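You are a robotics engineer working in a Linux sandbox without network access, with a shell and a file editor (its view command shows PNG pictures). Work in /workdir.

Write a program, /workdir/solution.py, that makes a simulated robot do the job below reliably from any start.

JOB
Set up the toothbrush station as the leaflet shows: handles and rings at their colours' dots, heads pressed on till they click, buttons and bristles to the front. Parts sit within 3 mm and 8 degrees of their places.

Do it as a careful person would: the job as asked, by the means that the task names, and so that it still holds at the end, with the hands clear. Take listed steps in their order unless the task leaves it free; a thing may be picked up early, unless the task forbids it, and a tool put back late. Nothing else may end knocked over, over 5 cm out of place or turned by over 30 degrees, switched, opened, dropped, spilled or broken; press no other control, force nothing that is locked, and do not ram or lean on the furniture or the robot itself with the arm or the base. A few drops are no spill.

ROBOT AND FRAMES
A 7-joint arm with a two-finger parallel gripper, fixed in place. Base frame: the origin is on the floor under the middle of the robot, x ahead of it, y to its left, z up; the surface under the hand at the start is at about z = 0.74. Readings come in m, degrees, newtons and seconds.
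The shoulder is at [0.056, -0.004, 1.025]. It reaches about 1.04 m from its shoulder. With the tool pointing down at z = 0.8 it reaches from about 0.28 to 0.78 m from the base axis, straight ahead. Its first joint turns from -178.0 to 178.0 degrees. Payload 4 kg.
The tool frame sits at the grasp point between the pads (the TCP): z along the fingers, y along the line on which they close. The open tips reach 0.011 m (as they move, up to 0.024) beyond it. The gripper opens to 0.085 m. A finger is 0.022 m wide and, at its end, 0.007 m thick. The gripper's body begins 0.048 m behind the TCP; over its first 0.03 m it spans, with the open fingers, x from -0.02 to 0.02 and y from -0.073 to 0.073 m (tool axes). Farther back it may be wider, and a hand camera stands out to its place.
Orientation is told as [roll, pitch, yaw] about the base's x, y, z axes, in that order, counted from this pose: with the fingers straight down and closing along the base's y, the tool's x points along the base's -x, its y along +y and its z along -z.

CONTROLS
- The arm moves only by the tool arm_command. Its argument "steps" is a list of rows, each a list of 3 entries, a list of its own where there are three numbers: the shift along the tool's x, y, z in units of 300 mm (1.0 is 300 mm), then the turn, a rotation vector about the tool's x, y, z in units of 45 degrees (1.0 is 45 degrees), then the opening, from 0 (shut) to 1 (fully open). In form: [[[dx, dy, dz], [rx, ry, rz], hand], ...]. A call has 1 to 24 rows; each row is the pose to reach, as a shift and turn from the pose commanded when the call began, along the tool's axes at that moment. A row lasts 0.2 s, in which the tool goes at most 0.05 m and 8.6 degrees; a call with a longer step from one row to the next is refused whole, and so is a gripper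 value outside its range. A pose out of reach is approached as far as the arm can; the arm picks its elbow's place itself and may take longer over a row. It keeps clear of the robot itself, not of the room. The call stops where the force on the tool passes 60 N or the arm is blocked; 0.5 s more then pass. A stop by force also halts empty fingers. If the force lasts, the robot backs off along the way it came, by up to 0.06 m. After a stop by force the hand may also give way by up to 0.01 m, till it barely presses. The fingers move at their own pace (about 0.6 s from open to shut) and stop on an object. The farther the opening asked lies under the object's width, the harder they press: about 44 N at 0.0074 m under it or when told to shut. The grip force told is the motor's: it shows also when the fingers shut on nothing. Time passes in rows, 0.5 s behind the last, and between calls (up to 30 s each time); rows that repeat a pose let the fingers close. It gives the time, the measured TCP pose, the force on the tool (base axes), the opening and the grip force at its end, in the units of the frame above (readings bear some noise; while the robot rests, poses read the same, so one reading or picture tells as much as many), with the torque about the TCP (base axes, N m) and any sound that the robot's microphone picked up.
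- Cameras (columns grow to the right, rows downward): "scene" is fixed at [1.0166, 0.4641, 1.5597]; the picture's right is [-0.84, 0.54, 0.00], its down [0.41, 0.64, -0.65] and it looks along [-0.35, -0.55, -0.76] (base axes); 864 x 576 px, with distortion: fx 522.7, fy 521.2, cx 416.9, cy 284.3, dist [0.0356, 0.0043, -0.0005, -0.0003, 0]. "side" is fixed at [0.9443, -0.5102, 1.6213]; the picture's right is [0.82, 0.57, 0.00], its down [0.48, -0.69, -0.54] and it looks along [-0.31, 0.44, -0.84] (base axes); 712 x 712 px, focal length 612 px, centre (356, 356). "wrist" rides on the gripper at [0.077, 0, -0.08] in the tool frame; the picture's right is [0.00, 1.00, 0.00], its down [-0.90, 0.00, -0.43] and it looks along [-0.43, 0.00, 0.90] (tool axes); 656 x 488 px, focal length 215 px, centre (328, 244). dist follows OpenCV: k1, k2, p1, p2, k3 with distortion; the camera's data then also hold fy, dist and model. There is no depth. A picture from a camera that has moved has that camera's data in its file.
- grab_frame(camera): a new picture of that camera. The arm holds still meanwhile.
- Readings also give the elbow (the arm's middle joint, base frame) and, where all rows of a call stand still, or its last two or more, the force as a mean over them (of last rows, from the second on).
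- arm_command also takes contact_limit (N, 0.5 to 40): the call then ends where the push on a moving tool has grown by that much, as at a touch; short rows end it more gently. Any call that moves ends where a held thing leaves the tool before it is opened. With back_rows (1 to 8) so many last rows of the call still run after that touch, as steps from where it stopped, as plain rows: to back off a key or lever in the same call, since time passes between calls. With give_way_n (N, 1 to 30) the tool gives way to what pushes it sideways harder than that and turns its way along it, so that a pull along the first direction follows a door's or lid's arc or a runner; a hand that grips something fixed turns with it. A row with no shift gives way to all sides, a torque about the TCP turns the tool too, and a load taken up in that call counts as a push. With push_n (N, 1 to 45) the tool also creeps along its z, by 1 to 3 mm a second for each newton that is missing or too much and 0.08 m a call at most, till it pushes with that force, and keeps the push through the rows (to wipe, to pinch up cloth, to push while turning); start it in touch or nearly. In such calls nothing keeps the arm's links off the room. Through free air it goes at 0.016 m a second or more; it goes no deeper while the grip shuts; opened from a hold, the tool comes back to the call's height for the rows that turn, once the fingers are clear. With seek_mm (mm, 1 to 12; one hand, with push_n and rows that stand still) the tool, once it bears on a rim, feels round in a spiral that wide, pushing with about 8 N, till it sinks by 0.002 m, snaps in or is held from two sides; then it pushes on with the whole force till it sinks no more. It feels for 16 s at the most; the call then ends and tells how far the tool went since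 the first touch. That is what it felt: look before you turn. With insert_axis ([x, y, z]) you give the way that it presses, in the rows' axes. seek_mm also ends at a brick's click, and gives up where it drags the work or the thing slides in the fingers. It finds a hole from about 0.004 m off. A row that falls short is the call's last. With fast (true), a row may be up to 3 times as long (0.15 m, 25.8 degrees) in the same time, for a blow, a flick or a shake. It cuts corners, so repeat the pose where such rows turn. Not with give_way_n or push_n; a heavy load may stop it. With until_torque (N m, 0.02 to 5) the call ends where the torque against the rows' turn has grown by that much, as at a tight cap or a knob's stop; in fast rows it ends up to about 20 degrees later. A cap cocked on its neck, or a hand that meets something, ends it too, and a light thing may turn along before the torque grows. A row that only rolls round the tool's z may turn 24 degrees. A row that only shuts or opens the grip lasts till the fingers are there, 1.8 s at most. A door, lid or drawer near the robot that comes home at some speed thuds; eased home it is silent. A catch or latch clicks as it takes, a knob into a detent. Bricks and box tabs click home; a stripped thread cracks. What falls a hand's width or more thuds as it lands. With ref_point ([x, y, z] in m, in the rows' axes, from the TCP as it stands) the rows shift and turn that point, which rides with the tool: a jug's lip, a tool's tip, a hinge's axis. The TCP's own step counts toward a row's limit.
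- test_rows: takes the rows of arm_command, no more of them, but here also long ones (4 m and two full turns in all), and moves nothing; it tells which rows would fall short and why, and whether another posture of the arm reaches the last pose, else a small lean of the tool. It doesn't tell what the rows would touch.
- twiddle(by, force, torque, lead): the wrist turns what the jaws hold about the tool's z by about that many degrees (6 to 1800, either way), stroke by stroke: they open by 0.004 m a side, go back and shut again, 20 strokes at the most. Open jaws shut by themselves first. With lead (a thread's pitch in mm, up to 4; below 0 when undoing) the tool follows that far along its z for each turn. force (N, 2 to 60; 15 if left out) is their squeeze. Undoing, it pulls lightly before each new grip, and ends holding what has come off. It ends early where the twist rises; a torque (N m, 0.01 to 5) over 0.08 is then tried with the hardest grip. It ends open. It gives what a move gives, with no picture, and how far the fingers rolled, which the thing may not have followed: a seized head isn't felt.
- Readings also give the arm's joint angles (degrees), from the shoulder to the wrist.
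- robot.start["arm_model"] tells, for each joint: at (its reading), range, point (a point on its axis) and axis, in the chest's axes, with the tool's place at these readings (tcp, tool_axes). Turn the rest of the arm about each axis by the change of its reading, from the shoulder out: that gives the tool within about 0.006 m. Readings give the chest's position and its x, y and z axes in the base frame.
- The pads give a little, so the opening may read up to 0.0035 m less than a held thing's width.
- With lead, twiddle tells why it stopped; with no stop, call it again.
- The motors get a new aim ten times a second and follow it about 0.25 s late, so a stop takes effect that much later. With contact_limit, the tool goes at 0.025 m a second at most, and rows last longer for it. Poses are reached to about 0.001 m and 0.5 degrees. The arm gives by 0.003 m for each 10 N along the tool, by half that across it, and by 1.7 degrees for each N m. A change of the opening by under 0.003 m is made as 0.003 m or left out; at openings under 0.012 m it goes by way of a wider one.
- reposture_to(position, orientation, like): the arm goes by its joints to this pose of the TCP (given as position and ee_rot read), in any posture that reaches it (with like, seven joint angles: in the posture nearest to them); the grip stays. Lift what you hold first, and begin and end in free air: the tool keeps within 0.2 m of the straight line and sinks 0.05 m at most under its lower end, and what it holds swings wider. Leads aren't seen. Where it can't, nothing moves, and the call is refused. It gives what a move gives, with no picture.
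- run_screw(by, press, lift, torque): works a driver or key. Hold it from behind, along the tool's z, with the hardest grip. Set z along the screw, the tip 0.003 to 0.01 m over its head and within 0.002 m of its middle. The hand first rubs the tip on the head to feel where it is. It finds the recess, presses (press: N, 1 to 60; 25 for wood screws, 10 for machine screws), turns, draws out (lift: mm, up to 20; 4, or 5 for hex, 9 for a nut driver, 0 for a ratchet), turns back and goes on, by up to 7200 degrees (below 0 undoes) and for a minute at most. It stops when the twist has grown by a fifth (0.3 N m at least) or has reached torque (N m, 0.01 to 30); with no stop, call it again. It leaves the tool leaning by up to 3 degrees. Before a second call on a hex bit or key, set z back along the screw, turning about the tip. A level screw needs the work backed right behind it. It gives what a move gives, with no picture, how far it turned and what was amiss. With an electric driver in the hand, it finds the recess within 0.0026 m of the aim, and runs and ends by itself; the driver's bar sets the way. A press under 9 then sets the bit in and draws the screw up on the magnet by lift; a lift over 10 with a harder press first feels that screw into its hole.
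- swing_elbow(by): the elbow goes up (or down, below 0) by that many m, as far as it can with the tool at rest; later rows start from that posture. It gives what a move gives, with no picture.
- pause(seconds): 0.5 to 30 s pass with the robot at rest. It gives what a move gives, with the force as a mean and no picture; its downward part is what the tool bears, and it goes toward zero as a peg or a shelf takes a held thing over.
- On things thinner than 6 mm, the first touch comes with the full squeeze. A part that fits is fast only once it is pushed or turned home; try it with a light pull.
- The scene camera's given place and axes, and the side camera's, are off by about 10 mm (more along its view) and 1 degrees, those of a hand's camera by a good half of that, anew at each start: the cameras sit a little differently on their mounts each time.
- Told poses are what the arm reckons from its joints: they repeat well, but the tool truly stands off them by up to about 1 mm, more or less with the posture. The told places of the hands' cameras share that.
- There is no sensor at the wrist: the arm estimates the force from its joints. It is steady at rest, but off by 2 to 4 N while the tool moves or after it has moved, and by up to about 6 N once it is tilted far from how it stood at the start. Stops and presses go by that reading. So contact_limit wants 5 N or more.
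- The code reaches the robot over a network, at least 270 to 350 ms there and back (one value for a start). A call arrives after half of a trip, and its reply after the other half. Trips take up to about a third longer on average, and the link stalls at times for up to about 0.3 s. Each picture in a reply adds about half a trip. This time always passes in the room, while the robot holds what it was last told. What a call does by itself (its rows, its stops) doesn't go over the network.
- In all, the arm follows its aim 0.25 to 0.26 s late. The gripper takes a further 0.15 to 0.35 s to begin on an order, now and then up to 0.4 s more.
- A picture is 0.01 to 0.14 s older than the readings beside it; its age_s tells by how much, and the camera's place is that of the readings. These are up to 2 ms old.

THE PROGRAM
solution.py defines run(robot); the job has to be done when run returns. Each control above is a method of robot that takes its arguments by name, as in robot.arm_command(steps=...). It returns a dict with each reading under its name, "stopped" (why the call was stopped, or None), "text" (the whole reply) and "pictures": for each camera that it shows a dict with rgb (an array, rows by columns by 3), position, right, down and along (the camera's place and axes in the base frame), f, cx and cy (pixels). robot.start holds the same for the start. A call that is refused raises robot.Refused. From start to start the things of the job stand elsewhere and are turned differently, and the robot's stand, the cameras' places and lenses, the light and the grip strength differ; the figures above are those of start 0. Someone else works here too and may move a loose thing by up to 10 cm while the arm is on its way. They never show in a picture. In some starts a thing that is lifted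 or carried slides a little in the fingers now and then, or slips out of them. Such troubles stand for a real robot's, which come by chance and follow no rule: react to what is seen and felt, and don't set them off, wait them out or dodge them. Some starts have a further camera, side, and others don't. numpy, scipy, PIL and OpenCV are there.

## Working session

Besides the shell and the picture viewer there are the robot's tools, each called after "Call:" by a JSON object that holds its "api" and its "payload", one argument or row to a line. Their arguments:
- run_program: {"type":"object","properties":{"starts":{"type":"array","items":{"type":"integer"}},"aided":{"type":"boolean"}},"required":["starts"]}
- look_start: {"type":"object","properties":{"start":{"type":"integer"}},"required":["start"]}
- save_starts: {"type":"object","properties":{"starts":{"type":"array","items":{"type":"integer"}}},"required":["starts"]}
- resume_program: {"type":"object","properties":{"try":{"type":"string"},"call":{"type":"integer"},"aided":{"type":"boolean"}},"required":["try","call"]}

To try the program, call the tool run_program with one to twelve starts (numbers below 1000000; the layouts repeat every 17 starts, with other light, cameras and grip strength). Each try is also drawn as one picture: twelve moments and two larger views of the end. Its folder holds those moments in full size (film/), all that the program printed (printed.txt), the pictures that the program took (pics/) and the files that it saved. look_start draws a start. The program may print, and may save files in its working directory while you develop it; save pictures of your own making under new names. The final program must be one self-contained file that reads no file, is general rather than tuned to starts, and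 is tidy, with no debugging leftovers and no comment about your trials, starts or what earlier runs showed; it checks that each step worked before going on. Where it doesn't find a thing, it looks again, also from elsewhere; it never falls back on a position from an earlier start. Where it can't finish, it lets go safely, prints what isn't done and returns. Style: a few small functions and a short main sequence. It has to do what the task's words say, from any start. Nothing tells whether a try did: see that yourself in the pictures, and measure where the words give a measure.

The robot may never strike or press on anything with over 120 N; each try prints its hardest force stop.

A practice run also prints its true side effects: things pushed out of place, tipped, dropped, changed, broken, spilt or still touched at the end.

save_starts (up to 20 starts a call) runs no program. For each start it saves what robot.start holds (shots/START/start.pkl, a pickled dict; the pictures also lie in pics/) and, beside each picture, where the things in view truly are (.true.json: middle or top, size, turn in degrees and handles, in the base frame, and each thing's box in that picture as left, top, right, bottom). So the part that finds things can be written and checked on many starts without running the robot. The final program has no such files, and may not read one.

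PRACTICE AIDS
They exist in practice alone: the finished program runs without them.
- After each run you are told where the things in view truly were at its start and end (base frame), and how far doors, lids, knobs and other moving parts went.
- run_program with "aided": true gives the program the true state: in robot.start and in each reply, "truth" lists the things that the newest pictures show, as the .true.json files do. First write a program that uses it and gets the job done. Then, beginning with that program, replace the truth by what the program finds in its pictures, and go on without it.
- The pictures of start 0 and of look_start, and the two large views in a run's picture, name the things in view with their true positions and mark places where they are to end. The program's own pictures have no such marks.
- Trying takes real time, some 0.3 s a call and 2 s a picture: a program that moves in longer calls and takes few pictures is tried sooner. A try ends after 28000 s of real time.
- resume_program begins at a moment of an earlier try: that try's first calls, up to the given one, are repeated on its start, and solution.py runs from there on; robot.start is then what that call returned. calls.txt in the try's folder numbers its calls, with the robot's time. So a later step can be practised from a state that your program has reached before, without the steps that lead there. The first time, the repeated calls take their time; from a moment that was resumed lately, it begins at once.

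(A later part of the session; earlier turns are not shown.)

Call:
{"api": "resume_program", "payload": {
  "try": "017_start8",
  "call": 281,
  "aided": true
}}

```text
start 8: the program ran to its end; ended at 616 s after 55 calls; force stops 0; side effects: none; picture: runs/020_start8/film.png
truly, at the start (base frame, m): drip cup middle [0.645, -0.396, 0.766], turned 12.0 degrees; teal brush handle middle [0.56, -0.283, 0.829], turned 90.0 degrees; teal marker ring middle [0.696, 0.204, 0.752], turned -24.0 degrees; drip cup middle [0.61, -0.338, 0.766], turned 90.0 degrees; pink brush handle middle [0.56, -0.411, 0.829], turned 90.0 degrees; pink marker ring middle [0.715, 0.348, 0.752], turned 90.0 degrees; drip cup middle [0.726, -0.34, 0.766], turned -99.0 degrees; blue brush handle middle [0.56, -0.219, 0.829], turned 90.0 degrees; blue marker ring middle [0.717, 0.156, 0.752], turned 90.0 degrees; drip cup middle [0.725, -0.213, 0.766], turned 30.0 degrees; yellow brush handle middle [0.56, -0.347, 0.829], turned 90.0 degrees; yellow marker ring middle [0.701, 0.28, 0.752], turned -169.0 degrees; mint toothpaste tube middle [0.583, 0.354, 0.811], turned -11.0 degrees; sand timer middle [0.532, 0.326, 0.79], turned -12.0 degrees; brush head middle [0.639, 0.155, 0.784], turned 90.0 degrees; brush head middle [0.639, 0.219, 0.784], turned 90.0 degrees
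truly, at the end (base frame, m): drip cup middle [0.593, -0.058, 0.764], turned 3.0 degrees; teal brush handle middle [0.594, -0.113, 0.831], turned 90.0 degrees; teal marker ring middle [0.696, 0.204, 0.752], turned -24.0 degrees; drip cup middle [0.593, 0.054, 0.764], turned 95.0 degrees; pink brush handle middle [0.594, -0.058, 0.831], turned 90.0 degrees; pink marker ring middle [0.715, 0.348, 0.752], turned 90.0 degrees; drip cup middle [0.593, -0.002, 0.764], turned -28.0 degrees; blue brush handle middle [0.511, 0.044, 0.752], turned 3.0 degrees; blue marker ring middle [0.717, 0.156, 0.752], turned 90.0 degrees; drip cup middle [0.593, -0.113, 0.764], turned 40.0 degrees; yellow brush handle middle [0.56, -0.347, 0.829], turned 90.0 degrees; yellow marker ring middle [0.701, 0.28, 0.752], turned -169.0 degrees; mint toothpaste tube middle [0.583, 0.354, 0.811], turned -11.0 degrees; sand timer middle [0.532, 0.326, 0.79], turned -12.0 degrees; brush head middle [0.639, 0.155, 0.784], turned 90.0 degrees; brush head middle [0.639, 0.219, 0.784], turned 90.0 degrees
```

```bash
cd /workdir; cat runs/019_*/log.txt runs/020_*/log.txt | cut -c1-150
```

```text
c0 p0     STOPPED stopped in row 6: the held thing left the tool; the commanded pose is now the measured one
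c5 p0 plan 2.15 [316.3 -382.7 792.9 0.0 0.0 -46.6] [331.5 -398.6 792.9 0.0 0.0 -46.6]
c10 p0   touch [0.1 -0.2 -3.0 0.1 0.1 -0.0] [-0.9 0.7 0.5] True
c11 p0   rolled [0.4 0.8 0.2 0.1 0.2 -0.0] [-1.9 3.6 8.6]
c21 p3 now [-96.3 -135.3 -15.0] [-95.8 -134.6 -15.7] 0
c21 p3 plan 5.13 [315.4 -381.3 791.0 0.0 0.0 -46.0] [330.6 -397.1 791.0 0.0 0.0 -46.0]
c28 p3   touch [0.0 -0.2 -1.9 -0.4 0.1 0.4] [-0.8 0.5 1.6] True
c29 p3   rolled [0.7 0.1 1.1 -0.4 0.3 0.4] [-2.3 1.8 7.6]
c37 p6 now [-96.3 -135.1 -14.5] [-95.8 -134.6 -15.7] 0
c37 p6 plan 4.85 [315.4 -381.1 791.5 0.0 0.0 -45.7] [330.8 -396.8 791.5 0.0 0.0 -45.7]
c42 p6   touch [0.4 -0.0 -2.7 0.3 -0.1 -0.1] [-1.1 -0.6 0.2] True
c43 p6   rolled [0.5 1.4 0.9 0.3 -0.1 -0.2] [-2.0 3.1 7.1]
c52 p9 now [-98.4 -136.1 -15.4] [-97.9 -135.3 -15.7] 0
c5 p0 plan 1.16 [491.3 11.8 793.4 0.0 0.0 -0.0] [513.3 11.8 793.4 0.0 0.0 -0.0]
c10 p0   touch [1.3 -0.2 -1.6 -0.0 -0.0 0.4] [-0.1 -0.6 1.6] True
c11 p0   rolled [0.8 0.5 -2.7 -0.0 -0.1 0.4] [-1.3 0.9 6.0]
c19 p3 now [-86.3 73.3 -11.8] [-86.3 74.3 -15.6] 0
c19 p3 plan 0.03 [501.4 12.1 795.0 0.0 0.0 -1.1] [523.4 11.7 795.0 0.0 0.0 -1.1]
c28 p3   touch [1.0 0.3 -4.5 -0.3 -0.1 0.1] [-0.1 -0.9 1.7] True
c29 p3   rolled [0.2 0.5 -4.8 -0.3 -0.2 0.1] [-2.0 0.2 6.7]
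c38 p6 now [-85.0 73.5 -14.7] [-85.3 74.3 -15.6] 0
c38 p6 plan 0.01 [503.6 12.1 791.0 0.0 0.0 0.5] [525.6 12.3 791.0 0.0 0.0 0.5]
c44 p6   touch [0.7 0.3 -0.6 -0.0 -0.0 -0.4] [0.4 -0.2 1.8] True
c45 p6   rolled [0.2 -0.0 -0.4 -0.1 -0.0 -0.4] [-2.2 -0.4 7.0]
c54 p9 now [-82.2 73.5 -14.7] [-82.3 74.3 -15.6] 4
```

```bash
cd /workdir; ls; ls src dev; wc -l src/*
```

```text
__pycache__
dev
pics
runs
shots
solution.py
solution_013.py
src
src_012
src_013
src_016
start0
v
dev:
arm0.py
build.sh
case0.pkl
case1.pkl
case10.pkl
case11.pkl
case12.pkl
case13.pkl
case14.pkl
case15.pkl
case16.pkl
case17.pkl
case18.pkl
case19.pkl
case2.pkl
case20.pkl
case21.pkl
case22.pkl
case3.pkl
case4.pkl
case5.pkl
case6.pkl
case7.pkl
case8.pkl
case9.pkl
col0.py
drop.py
ed.py
fallen0.pkl
fallen4.pkl
fallen6.pkl
fallen7.pkl
fit0.py
fit1.py
fit2.py
g.py
hand0.py
hook.py
layout0.pkl
layout1.pkl
layout10.pkl
layout11.pkl
layout12.pkl
layout13.pkl
layout14.pkl
layout15.pkl
layout16.pkl
layout2.pkl
layout3.pkl
layout4.pkl
layout5.pkl
layout6.pkl
layout7.pkl
layout8.pkl
layout9.pkl
lib.py
m1.npy
m14_0.npy
m14_1.npy
m14_2.npy
m_106.py
m_drops.py
m_party.py
m_resume.py
m_roll.py
main_phys.py
main_phys2.py
main_survey.py
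mk_layouts.py
mkresume.py
mkset.py
o1.txt
o2.txt
pic.py
rect.py
rep.py
replay.py
runset.sh
sheet.py
t_all.py
t_base.py
t_case.py
t_dims.py
t_fallen.py
t_false.py
t_find.py
t_h.py
t_held.py
t_leaf.py
t_leaf2.py
t_leaf3.py
t_miss.py
t_over.py
t_plan.py
t_timer.py
t_tip.py
t_truth.py
t_x.py
top.py
tune.py
x_fallen.py

src:
a_geometry.py
b_parts.py
c_hand.py
d_view.py
e_base.py
f_find.py
g_plan.py
h_bench.py
i_steps.py
z_main.py
  127 src/a_geometry.py
  189 src/b_parts.py
  163 src/c_hand.py
  203 src/d_view.py
   72 src/e_base.py
  180 src/f_find.py
  188 src/g_plan.py
  110 src/h_bench.py
  225 src/i_steps.py
   44 src/z_main.py
 1501 total
## 017 findings: real slip-outs in 3 of 6 (near the pick, first 430 mm), 6/7 recovered. Dead tries all died in a survey -> suspect OOM (12 procs in 4 GB). dev/replay.py RUN maxcalls = offline replay w/ RSS.
##  fails: ring fell home (false strays first); 'arm does not get there' in survey after stand_up (start0 c1107); lying tube grip width (start9); cocked cup (start5); handle near/under leaflet (3, 8, 12)
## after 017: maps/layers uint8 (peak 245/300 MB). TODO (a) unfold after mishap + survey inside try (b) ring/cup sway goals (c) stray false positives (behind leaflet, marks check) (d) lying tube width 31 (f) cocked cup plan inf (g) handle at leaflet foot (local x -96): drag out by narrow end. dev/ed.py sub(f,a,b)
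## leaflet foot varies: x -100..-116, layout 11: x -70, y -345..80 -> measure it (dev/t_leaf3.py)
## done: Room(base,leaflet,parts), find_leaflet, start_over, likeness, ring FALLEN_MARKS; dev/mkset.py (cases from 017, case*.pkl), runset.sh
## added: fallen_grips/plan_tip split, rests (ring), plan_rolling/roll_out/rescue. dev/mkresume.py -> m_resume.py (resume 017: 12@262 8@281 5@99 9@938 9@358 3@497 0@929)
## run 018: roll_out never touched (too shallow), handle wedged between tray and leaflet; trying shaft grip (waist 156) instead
```

```bash
cd /workdir; cat src/a_geometry.py src/b_parts.py src/c_hand.py
```

```text
"""Sets up the toothbrush station: cups, handles, rings, heads, then timer and tube.

Lengths are in mm and angles in degrees. A pose is [x, y, z, roll, pitch, yaw] in the base frame.
A part's frame stands on the middle of its foot, with z up and x to its front. The hand's frame
sits at the TCP, with z back along the fingers and x toward the wrist camera.
"""
from collections import Counter
from contextlib import suppress
from copy import copy
from dataclasses import dataclass, replace
from functools import lru_cache, reduce
from itertools import cycle, islice, permutations, product

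import cv2
import numpy as np
from scipy.ndimage import gaussian_filter1d
from scipy.optimize import linear_sum_assignment
from scipy.spatial.transform import Rotation


class Trouble(Exception):
    """A step that did not work."""


# ---------------------------------------------------------------- geometry

def matrix(pose):
    result = np.eye(4)
    result[:3, :3] = Rotation.from_euler("xyz", pose[3:], degrees=True).as_matrix()
    result[:3, 3] = pose[:3]
    return result


def pose_of(transform, near_yaw=0.0):
    angles = Rotation.from_matrix(transform[:3, :3]).as_euler("xyz", degrees=True)
    angles[2] = near_yaw + wrap(angles[2] - near_yaw)
    return np.r_[transform[:3, 3], angles]


def chain(*poses):
    """The last pose, given in the frame of the one before it, and so on, in the first one's frame."""
    return pose_of(reduce(np.matmul, map(matrix, poses)), sum(pose[5] for pose in poses))


def inverse(pose):
    return pose_of(np.linalg.inv(matrix(pose)), -pose[5])


def to_world(pose, points):
    transform = matrix(pose)
    return np.asarray(points, float) @ transform[:3, :3].T + transform[:3, 3]


def to_local(pose, points):
    transform = matrix(pose)
    return (np.asarray(points, float) - transform[:3, 3]) @ transform[:3, :3]


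def wrap(angle, period=360):
    return (angle + period / 2) % period - period / 2


def upright(point, yaw=0.0):
    return np.r_[point, 0.0, 0.0, yaw]


def spin(yaw):
    return upright([0, 0, 0], yaw)


def tipped(point, heading, tilt, turn):
    """A pose that leans by the tilt toward the heading, and is turned about its own z."""
    return chain(upright(point, heading), [0, 0, 0, 0, tilt, 0], spin(turn))


def bearing(vector):
    return np.degrees(np.arctan2(vector[1], vector[0]))


def lean(pose):
    """The angle between a pose's z and the vertical."""
    return np.degrees(np.arccos(np.clip(matrix(pose)[2, 2], -1, 1)))


def raised(pose, height):
    return pose + [0, 0, height, 0, 0, 0]


def shifted(pose, ahead, left, height):
    """The pose, moved along its heading, across it and up."""
    return pose + np.r_[to_world(spin(pose[5]), [ahead, left, height]), 0, 0, 0]


def apart(a, b):
    return float(np.hypot(a[0] - b[0], a[1] - b[1]))


def unit(vectors):
    return vectors / (np.linalg.norm(vectors, axis=-1, keepdims=True) + 1e-9)


def box_gap(points, frame, low, high):
    """The distance from each point to a box that is given in the frame."""
    local = to_local(frame, points)
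    return np.linalg.norm(local - np.clip(local, low, high), axis=-1)


def ramp(values, low, high):
    return np.clip((values - low) / (high - low), 0, 1)


def circle(centre, radius, count=32, plane=(0, 1)):
    """Points and tangents of a circle, as rows of six."""
    angles = np.linspace(0, 2 * np.pi, count, endpoint=False)
    rows = np.zeros((count, 6))
    rows[:, plane] = radius * np.c_[np.cos(angles), np.sin(angles)]
    rows[:, np.add(plane, 3)] = np.c_[-np.sin(angles), np.cos(angles)]
    rows[:, :3] += centre
    return rows


def line(start, end, count=12):
    """Points and tangents of a straight edge, as rows of six."""
    points = np.linspace(start, end, count + 2)[1:-1]
    return np.c_[points, np.tile(unit(np.subtract(end, start)), (count, 1))]


# ---------------------------------------------------------------- the station and its parts

COLOURS = ("teal", "pink", "blue", "yellow")
TABLE_HEIGHT, BASE_HEIGHT, TRAY_HEIGHT, HOLE_DEPTH = 740.0, 28.0, 8.0, 22.0
# In the base's frame: on its top, in the middle of the row of holes, with x to the front.
SLOTS, DOT_AHEAD = (-84.0, -28.0, 28.0, 84.0), 31.0
FRONT_HOLES = {"timer": (61.0, 56.0, 13.0), "tube": (61.0, -56.0, 14.0)}
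BASE_BOX = (-33, -115, -BASE_HEIGHT), (87, 115, 0)
# The leaflet, an A3 sheet, leans back behind the base. Its frame is in the middle of its lower edge.
LEAFLET_STANCE, LEAFLET_HALF_WIDTH = np.array([0, 0, -22.6, 0, -29.6, 0]), 210
LEAFLET_BOX = (-300, -213, -10), (2, 213, 302)


def stem(*heights, radius=2.0, ahead=0.0):
    return np.vstack([circle((ahead, 0, height), radius, 8)[:, :3] for height in heights])


@dataclass(eq=False)
class Shape:
    """What a kind of part looks like and how it is held."""
    profile: tuple  # (height, radius) from foot to top; where it is oval, (height, radius along x, radius along y)
    rims: tuple  # (height, radius, side): visible circles, on a face that looks up (1), down (-1) or on the wall (0)
    marks: tuple  # (colour map, wanted, points); the map "own" stands for the part's colour
    width: float = 0.0  # between the pads
    grips: tuple = ()  # heights for the fingertips, the best first
    waists: tuple = ()  # heights at which to grip it when it has fallen over
    rests: tuple = (0,)  # tilts from which it settles upright by itself
    turns: tuple = (0,)  # directions of the hand's x from the part's front
    period: float = 0.0  # turns after which it looks the same; 0 if it is round
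    level: float = 0.0  # of its foot over the hole's floor, when it is home
    entry: float = HOLE_DEPTH  # how far over its home it meets what takes it
    slack: float = 3.0  # how far over its home a light push may end

    @property
    def height(self):
        return self.profile[-1][0]


SHAPES = {
    "cup": Shape(
        profile=((0, 18.6), (36, 18.6)),
        rims=((0, 18.2, -1), (36, 18.7, 1), (35, 14.9, 1)),
        marks=(("ridge", True, circle((0, 0, 36), 16.5, 16)[:, :3]), ("ridge", False, stem(36, radius=9)),
               ("pale", True, stem(18, radius=12))),
        width=36.3, grips=(23.5,), waists=(26, 18)),
    "handle": Shape(
        profile=((0, 14.2), (105, 13.8), (120, 12.8), (135.4, 10.5), (135.5, 5), (143, 5), (143.1, 2), (162, 2)),
        rims=((0, 13.6, -1), (135.4, 10.5, 1), (135.5, 5, 0), (143, 5, 1)),
        marks=(("own", True, stem(24, radius=8)), ("own", True, stem(112, radius=8)),
               ("own", False, stem(136, radius=24))),
        width=25.4, grips=(100,), waists=(75, 100, 50), turns=tuple(range(-35, 36, 7)), period=360, level=4, entry=32),
    "ring": Shape(
        profile=((0, 10), (8, 10)),
        rims=((0, 9.8, -1), (8, 10, 1), (7.6, 5.8, 1)),
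        marks=(("own", True, stem(4, 8, radius=7.5)), ("own", False, stem(4, radius=15)),
               ("own", False, stem(8, radius=1))),
        width=20.5, grips=(1.2,), waists=(4,), rests=(0, 40, 140, 180), level=139.4, entry=27),
    "head": Shape(
        profile=((0, 7), (18, 7.2), (45, 3.4), (60, 3), (60.1, 7), (73, 7)),
        rims=((0, 6.7, -1),),
        marks=(("bristles", True, stem(66, radius=3, ahead=8)), ("pale", True, stem(8, 24)),
               ("bristles", False, stem(8, 24)), ("pale", True, stem(68, ahead=-2))),
        width=13.3, grips=(48,), waists=(14,), period=360, level=147.5, entry=19, slack=12),
    "timer": Shape(
        profile=((0, 12.3), (84, 12.3)),
        rims=((0, 12, -1), (84, 12.3, 1), (73, 12.3, 0), (12, 12.3, 0)),
        marks=(("orange", True, stem(80, radius=9)), ("orange", True, stem(4, 80, radius=11)),
               ("orange", False, stem(84, radius=18))),
        width=24.5, grips=(66, 58), waists=(45, 65)),
    "tube": Shape(
        profile=((0, 13.4), (20, 13.5), (53, 12.5, 15), (80, 9, 17.6), (103, 4.6, 19.4), (121, 1, 21.2),
                 (127.6, 1, 21.2)),
        rims=((0, 12.7, -1), (22, 13.4, 0), (37.3, 13, 0), (52.3, 12.5, 0)),
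        marks=(("green", True, stem(8, radius=11)), ("green", True, stem(44, radius=11)),
               ("pale", True, stem(80, 112))),
        width=4, grips=(112,), waists=(42, 28), turns=(90,), period=180, slack=8),
    "peg": Shape(
        profile=((0, 4), (6, 4)),
        rims=((6, 4, 1),),
        marks=(("bump", True, stem(6)), ("bump", False, stem(6, radius=8)))),
}
# A fallen ring may hide its bore and a head its bristles; only the sand tells a fallen timer's foot from its top.
FALLEN_MARKS = {
    "ring": (("own", True, stem(2, 6, radius=7.5)), ("own", False, stem(4, radius=15)),
             ("own", False, stem(-7, 15, radius=7))),
    "head": (("bump", True, stem(4, 16, radius=3)), ("bump", True, stem(32, 48, 66, radius=1)),
             ("bump", False, stem(10, 44, radius=13)), ("pale", True, stem(8, 24))),
    "timer": (("orange", True, stem(6, radius=7)), ("orange", True, stem(78, radius=7)),
              ("pale", False, stem(20)), ("pale", True, stem(56, 64))),
}
BRISTLE_FRAME = np.array([0, 0, 66.5, 0, 90, 0])
BRISTLE_DISC = ((-4, 5.8), (0, 6.6), (11.6, 6)), ((-4, 5.5, -1), (4.2, 6.2, 0), (11.6, 5.7, 1))
BORE = 5.9
PANEL, BUTTON = (13.5, 5.4, 49.7, 105.4), ((15.2, 0, 94.4), 3.9)
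CIRCLE = np.linspace(0, 2 * np.pi, 128, endpoint=False)


@dataclass(eq=False)
class Part:
    kind: str
    colour: str
    pose: np.ndarray
    seat: np.ndarray = None  # where it belongs, once it has been put there

    @property
    def shape(self):
        return SHAPES[self.kind]

    @property
    def name(self):
        return self.kind, self.colour

    @property
    def middle(self):
        return to_world(self.pose, [0, 0, self.shape.height / 2])

    @property
    def stands(self):
        return lean(self.pose) < 1

    def __str__(self):
        return f"{self.colour} {self.kind}".strip()


def section(profile, heights):
    """A body's radii along x and y at the heights."""
    levels, radii = [row[0] for row in profile], np.array([(row[1], row[-1]) for row in profile])
    return np.stack([np.interp(heights, levels, column) for column in radii.T], -1)


def body_outline(profile, rims, eye, top=np.inf):
    """The edges of a round or oval body, as seen from the eye, up to the given height."""
    def surface(heights, angles):
        """Points, tangents along and round the body, and how far the wall there faces the eye."""
        spoke = np.stack([np.cos(angles), np.sin(angles)], -1)
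        radii, ones = section(profile, heights), np.ones(np.broadcast(heights, angles).shape)
        points = np.dstack([radii * spoke, heights * ones])
        along = np.dstack([(section(profile, heights + 0.01) - radii) / 0.01 * spoke, ones])
        around = unit(np.dstack([radii * spoke[..., ::-1] * [-1, 1], 0 * ones]))
        return points, along, around, (unit(np.cross(around, along)) * unit(eye - points)).sum(-1)

    low, high = profile[0][0], min(profile[-1][0], top)
    points, along, _, facing = surface(np.linspace(low, high, 8 + int((high - low) / 4))[1:-1, None], CIRCLE[None])
    grazed = (facing * np.roll(facing, 1, 1) < 0) & (facing.max(1, keepdims=True) > 0.05)
    rows = [np.c_[points[grazed], along[grazed]]]
    for height, radius, side in rims:
        points, _, around, facing = (value[0] for value in surface(np.array([[height]]), CIRCLE[None, ::4]))
        scale = np.r_[[radius / section(profile, height)[0]] * 2, 1]
        shown = ((eye[2] - height) * side > 0) | ((scale[0] > 0.9) & (facing > 0))
        rows.append(np.c_[points * scale, around][shown])
    return np.vstack(rows)


def part_outline(kind, eye):
    """A part's visible edges in its own frame, as rows of points and tangents."""
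    shape = SHAPES[kind]
    rows = [body_outline(shape.profile, shape.rims, eye, {"head": 56, "tube": 115}.get(kind, np.inf))]
    if kind == "handle" and eye[0] > 0.5 * np.hypot(*eye[:2]):
        ahead, half, low, high = PANEL
        rows += [line((ahead, y, low), (ahead, y, high)) for y in (-half, half)]
        rows += [line((ahead + 0.7, -half, z), (ahead + 0.7, half, z), 4) for z in (low, high)]
        rows.append(circle(*BUTTON, 12, (1, 2)))
    if kind == "head":
        disc = body_outline(*BRISTLE_DISC, to_local(BRISTLE_FRAME, eye))
        rows.append(np.c_[to_world(BRISTLE_FRAME, disc[:, :3]), disc[:, 3:] @ matrix(BRISTLE_FRAME)[:3, :3].T])
    if kind == "ring":
        bore = circle((0, 0, 0.4), BORE, 24)
        rows.append(bore[np.hypot(*(bore[:, :2] + (eye[:2] - bore[:, :2]) * 6 / eye[2]).T) < BORE])
    if kind == "tube":
        height, thick, wide = shape.profile[-1]
        rows.append(line((-thick * np.sign(eye[0]), -wide, height), (-thick * np.sign(eye[0]), wide, height), 20))
    return np.vstack(rows)


@lru_cache(None)
def surface_points(kind):
    outlines = [part_outline(kind, eye)[:, :3] for eye in circle((0, 0, 200), 300, 5)[:, :3]]
    return np.vstack(outlines + [[0, 0, SHAPES[kind].height]])


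def skin(part):
    return to_world(part.pose, surface_points(part.kind))


def resting(kind, pose):
    """The pose, raised until the part's lowest point is at the height that its foot was given."""
    return raised(pose, pose[2] - skin(Part(kind, "", pose))[:, 2].min())


# ---------------------------------------------------------------- the hand and the arm

FULL_OPENING, WIDE_OPENING, SLIT, TAKING_PLAY, PUTTING_PLAY = 85, 60, 2, 13.0, 9.0
TOOL_TO_HAND = np.diag([1.0, -1.0, -1.0])
CAMERA_PLACE = np.array([77.0, 0.0, 80.0])
CAMERA_AXES = Rotation.from_euler("y", 25.5, degrees=True).as_matrix() @ [[0, -1, 0], [-1, 0, 0], [0, 0, -1]]
UPPER_ARM, FOREARM, HAND_LENGTH = 421.0, 314.0, 309.5
WRIST_REACH, WRIST_BEND = 712.0, (12.0, 108.0)
SHOULDER = np.array([60.0, 0.0, 1025.0])


def finger_pivot(opening):
    """Where a finger hinges on its inner link: (y, z) in the hand's frame."""
    out = opening / 2 + 7.5
    return np.array([out, 77.1 - np.sqrt(57.5 ** 2 - (out - 13.2) ** 2)])


def tip_height(opening):
    return finger_pivot(opening)[1] - 44.2


@lru_cache(None)
def hand_balls(opening):
    """The hand as balls (x, y, z, radius) in its own frame."""
    pivot = finger_pivot(opening)
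    crank = np.arcsin(37 / 57.5) - np.arcsin((pivot[0] - 13.2) / 57.5) - 0.13
    knuckle = np.array([30.6 + 31.8 * np.cos(crank), 83.1 - 31.8 * np.sin(crank)])
    bars = [(pivot - [3.8, 41], pivot - [3.8, 10], 3.8, 12), (pivot + [3, -29], pivot + [3, 0], 4, 12),
            (pivot + [3, -10], pivot + [18, 6.5], 6, 14), (pivot + [18, 6.5], knuckle, 6, 14),
            (pivot, (13.2, 77.1), 6, 20)]
    balls = [(x, side * y, z, radius) for start, end, radius, half in bars for side in (1, -1)
             for y, z in np.linspace(start, end, 2 + int(apart(start, end) / 7.5))
             for x in np.linspace(radius - half, half - radius, half // 4)]
    balls += [(x, y, 60 + abs(y) / 3, 12) for x in (-8, 8) for y in (-24, -8, 8, 24)]
    balls += [(0, y, 80, 21) for y in (-25, 0, 25)] + [(0, 0, z, 40) for z in (108, 135)]
    balls += [(0, 0, z, 47) for z in range(175, 320, 35)] + [(58, y, 152, 21) for y in (-30, 0, 30)]
    balls += [(-42, y, z, 12) for y in (-7, 7) for z in (84, 98, 112)] + [(84, 0, 93, 20), (58, 0, 112, 12)]
    return np.array(balls)


def fits_in_hand(points, opening):
    """Whether points, given in the hand's frame, stay clear of the palm and the fingers' inner links."""
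    x, y, z = np.abs(points[:, 0]), np.abs(points[:, 1]), points[:, 2]
    out, height = finger_pivot(opening)
    room = np.interp(z, (height, 77.1), (out, 13.2)) - 6
    return not np.any((x < 21) & (z > 46.5) | (x < 20) & (z > height - 6) & (y > room) | (x < 42) & (z > 68))


def wrist_of(pose):
    return to_world(pose, [0, 0, HAND_LENGTH]) - SHOULDER


def outward(point):
    return bearing(point[:3] - SHOULDER)


def reachable(pose):
    """Whether the arm gets there with its elbow up and room left in its joints."""
    wrist = wrist_of(pose)
    span = np.linalg.norm(wrist)
    if span > WRIST_REACH + 0.1 or abs(pose[5] - outward(pose)) > 140:
        return False
    along = (span ** 2 + UPPER_ARM ** 2 - FOREARM ** 2) / (2 * span)
    up = unit(np.array([0, 0, 1]) - wrist * wrist[2] / span ** 2)
    forearm = unit(wrist / span * along + up * np.sqrt(max(UPPER_ARM ** 2 - along ** 2, 0)) - wrist)
    axes, side = matrix(pose)[:3, :3], unit(np.cross([0, 0, 1], wrist))
    x, y, z = forearm @ axes
    twist = np.arctan2(axes[:, 2] @ side, axes[:, 2] @ np.cross(side, forearm))
    twist, bend, roll = np.degrees([twist, np.arccos(np.clip(z, -1, 1)), np.arctan2(y, -x)])
    return abs(twist) < 100 and WRIST_BEND[0] < bend < WRIST_BEND[1] and abs(roll) < 155


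def drawn_in(pose):
    """The pose, moved level toward the shoulder as far as the arm's length demands."""
    wrist = wrist_of(pose)
    excess = max(np.hypot(*wrist[:2]) - np.sqrt(WRIST_REACH ** 2 - wrist[2] ** 2), 0)
    return pose - np.r_[unit(wrist[:2]) * excess, 0, 0, 0, 0]


def between(start, end, step=45.0, turn=7.5):
    """Evenly spaced poses after start, up to end."""
    change = end - start
    count = max(np.linalg.norm(change[:3]) / step, np.abs(change[3:]).sum() / turn, 1)
    return list(np.linspace(start, end, int(np.ceil(count)) + 1)[1:])


class Arm:
    """Moves the hand through poses, and keeps the last readings."""

    def __init__(self, robot):
        self.robot, self.opening = robot, robot.start["grip_width"] * 1000
        self.read(robot.start, outward(np.multiply(robot.start["position"], 1000)) + robot.start["joint angles"][6])

    def read(self, reply, near_yaw):
        roll, pitch, yaw = reply["ee_rot"]
        self.pose = np.r_[np.multiply(reply["position"], 1000), -roll, -pitch, near_yaw + wrap(yaw - 180 - near_yaw)]
        self.width, self.reply = reply["grip_width"] * 1000, reply

    def command(self, control, near_yaw, **arguments):
        try:
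            self.read(control(**arguments), near_yaw)
        except self.robot.Refused as refusal:
            raise Trouble(f"the robot refuses ({refusal})") from refusal

    def is_empty(self):
        """Whether the fingers have shut on nothing."""
        return self.opening == 0 and self.width < 0.6

    def follow(self, poses, **options):
        """Runs the poses as rows; returns why the arm stopped short, or None."""
        for first in range(0, len(poses), 24):
            steps = [np.linalg.inv(matrix(self.pose)) @ matrix(pose) for pose in poses[first:first + 24]]
            rows = [[(TOOL_TO_HAND @ step[:3, 3] / 300).tolist(),
                     (TOOL_TO_HAND @ Rotation.from_matrix(step[:3, :3]).as_rotvec(degrees=True) / 45).tolist(),
                     float(np.clip(self.opening / FULL_OPENING, 0, 1))] for step in steps]
            self.command(self.robot.arm_command, poses[first + len(rows) - 1][5], steps=rows, **options)
            if self.is_empty():
                raise Trouble("the fingers are empty")
            if self.reply["stopped"]:
                return self.reply["stopped"]
        return None

    def move(self, *corners, step=38.0):
        """Goes in straight lines from corner to corner, as far out as the arm's length allows."""
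        for corner in corners:
            for _ in range(3):
                poses = [drawn_in(pose) for pose in between(self.pose, corner, step)]
                stopped = self.follow(poses + poses[-1:])
                if stopped:
                    raise Trouble(f"the arm stopped on its way ({stopped})")
                if np.abs(self.pose - poses[-1]).max() < 4:
                    break
            else:
                raise Trouble("the arm does not get there")

    def align(self, pose):
        """Goes to a nearby pose, correcting until the readings agree with it."""
        for _ in range(5):
            self.move(pose, step=12)
            if apart(pose, self.pose) < 0.3:
                return

    def rise(self, height, step=38.0):
        self.move(raised(self.pose, height - self.pose[2]), step=step)

    def lower(self, height, step=5.0, force=7):
        """Goes straight down to the height, or until it pushes on something with that force."""
        self.follow(between(self.pose, raised(self.pose, height - self.pose[2]), step), contact_limit=force)

    def grip(self, opening):
        self.opening = min(opening, FULL_OPENING)
        self.follow([self.pose])

    def settle(self):
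        self.command(self.robot.pause, self.pose[5], seconds=1.0)

    def unfold(self, pose):
        """Goes by the joints to the pose, into the posture with the elbow up."""
        self.command(self.robot.reposture_to, pose[5], position=(pose[:3] / 1000).tolist(),
                     orientation=[0.0, 0.0, float(wrap(pose[5] + 180))],
                     like=[float(outward(pose)), 25, 0, 65, 0, 90, 0])
```

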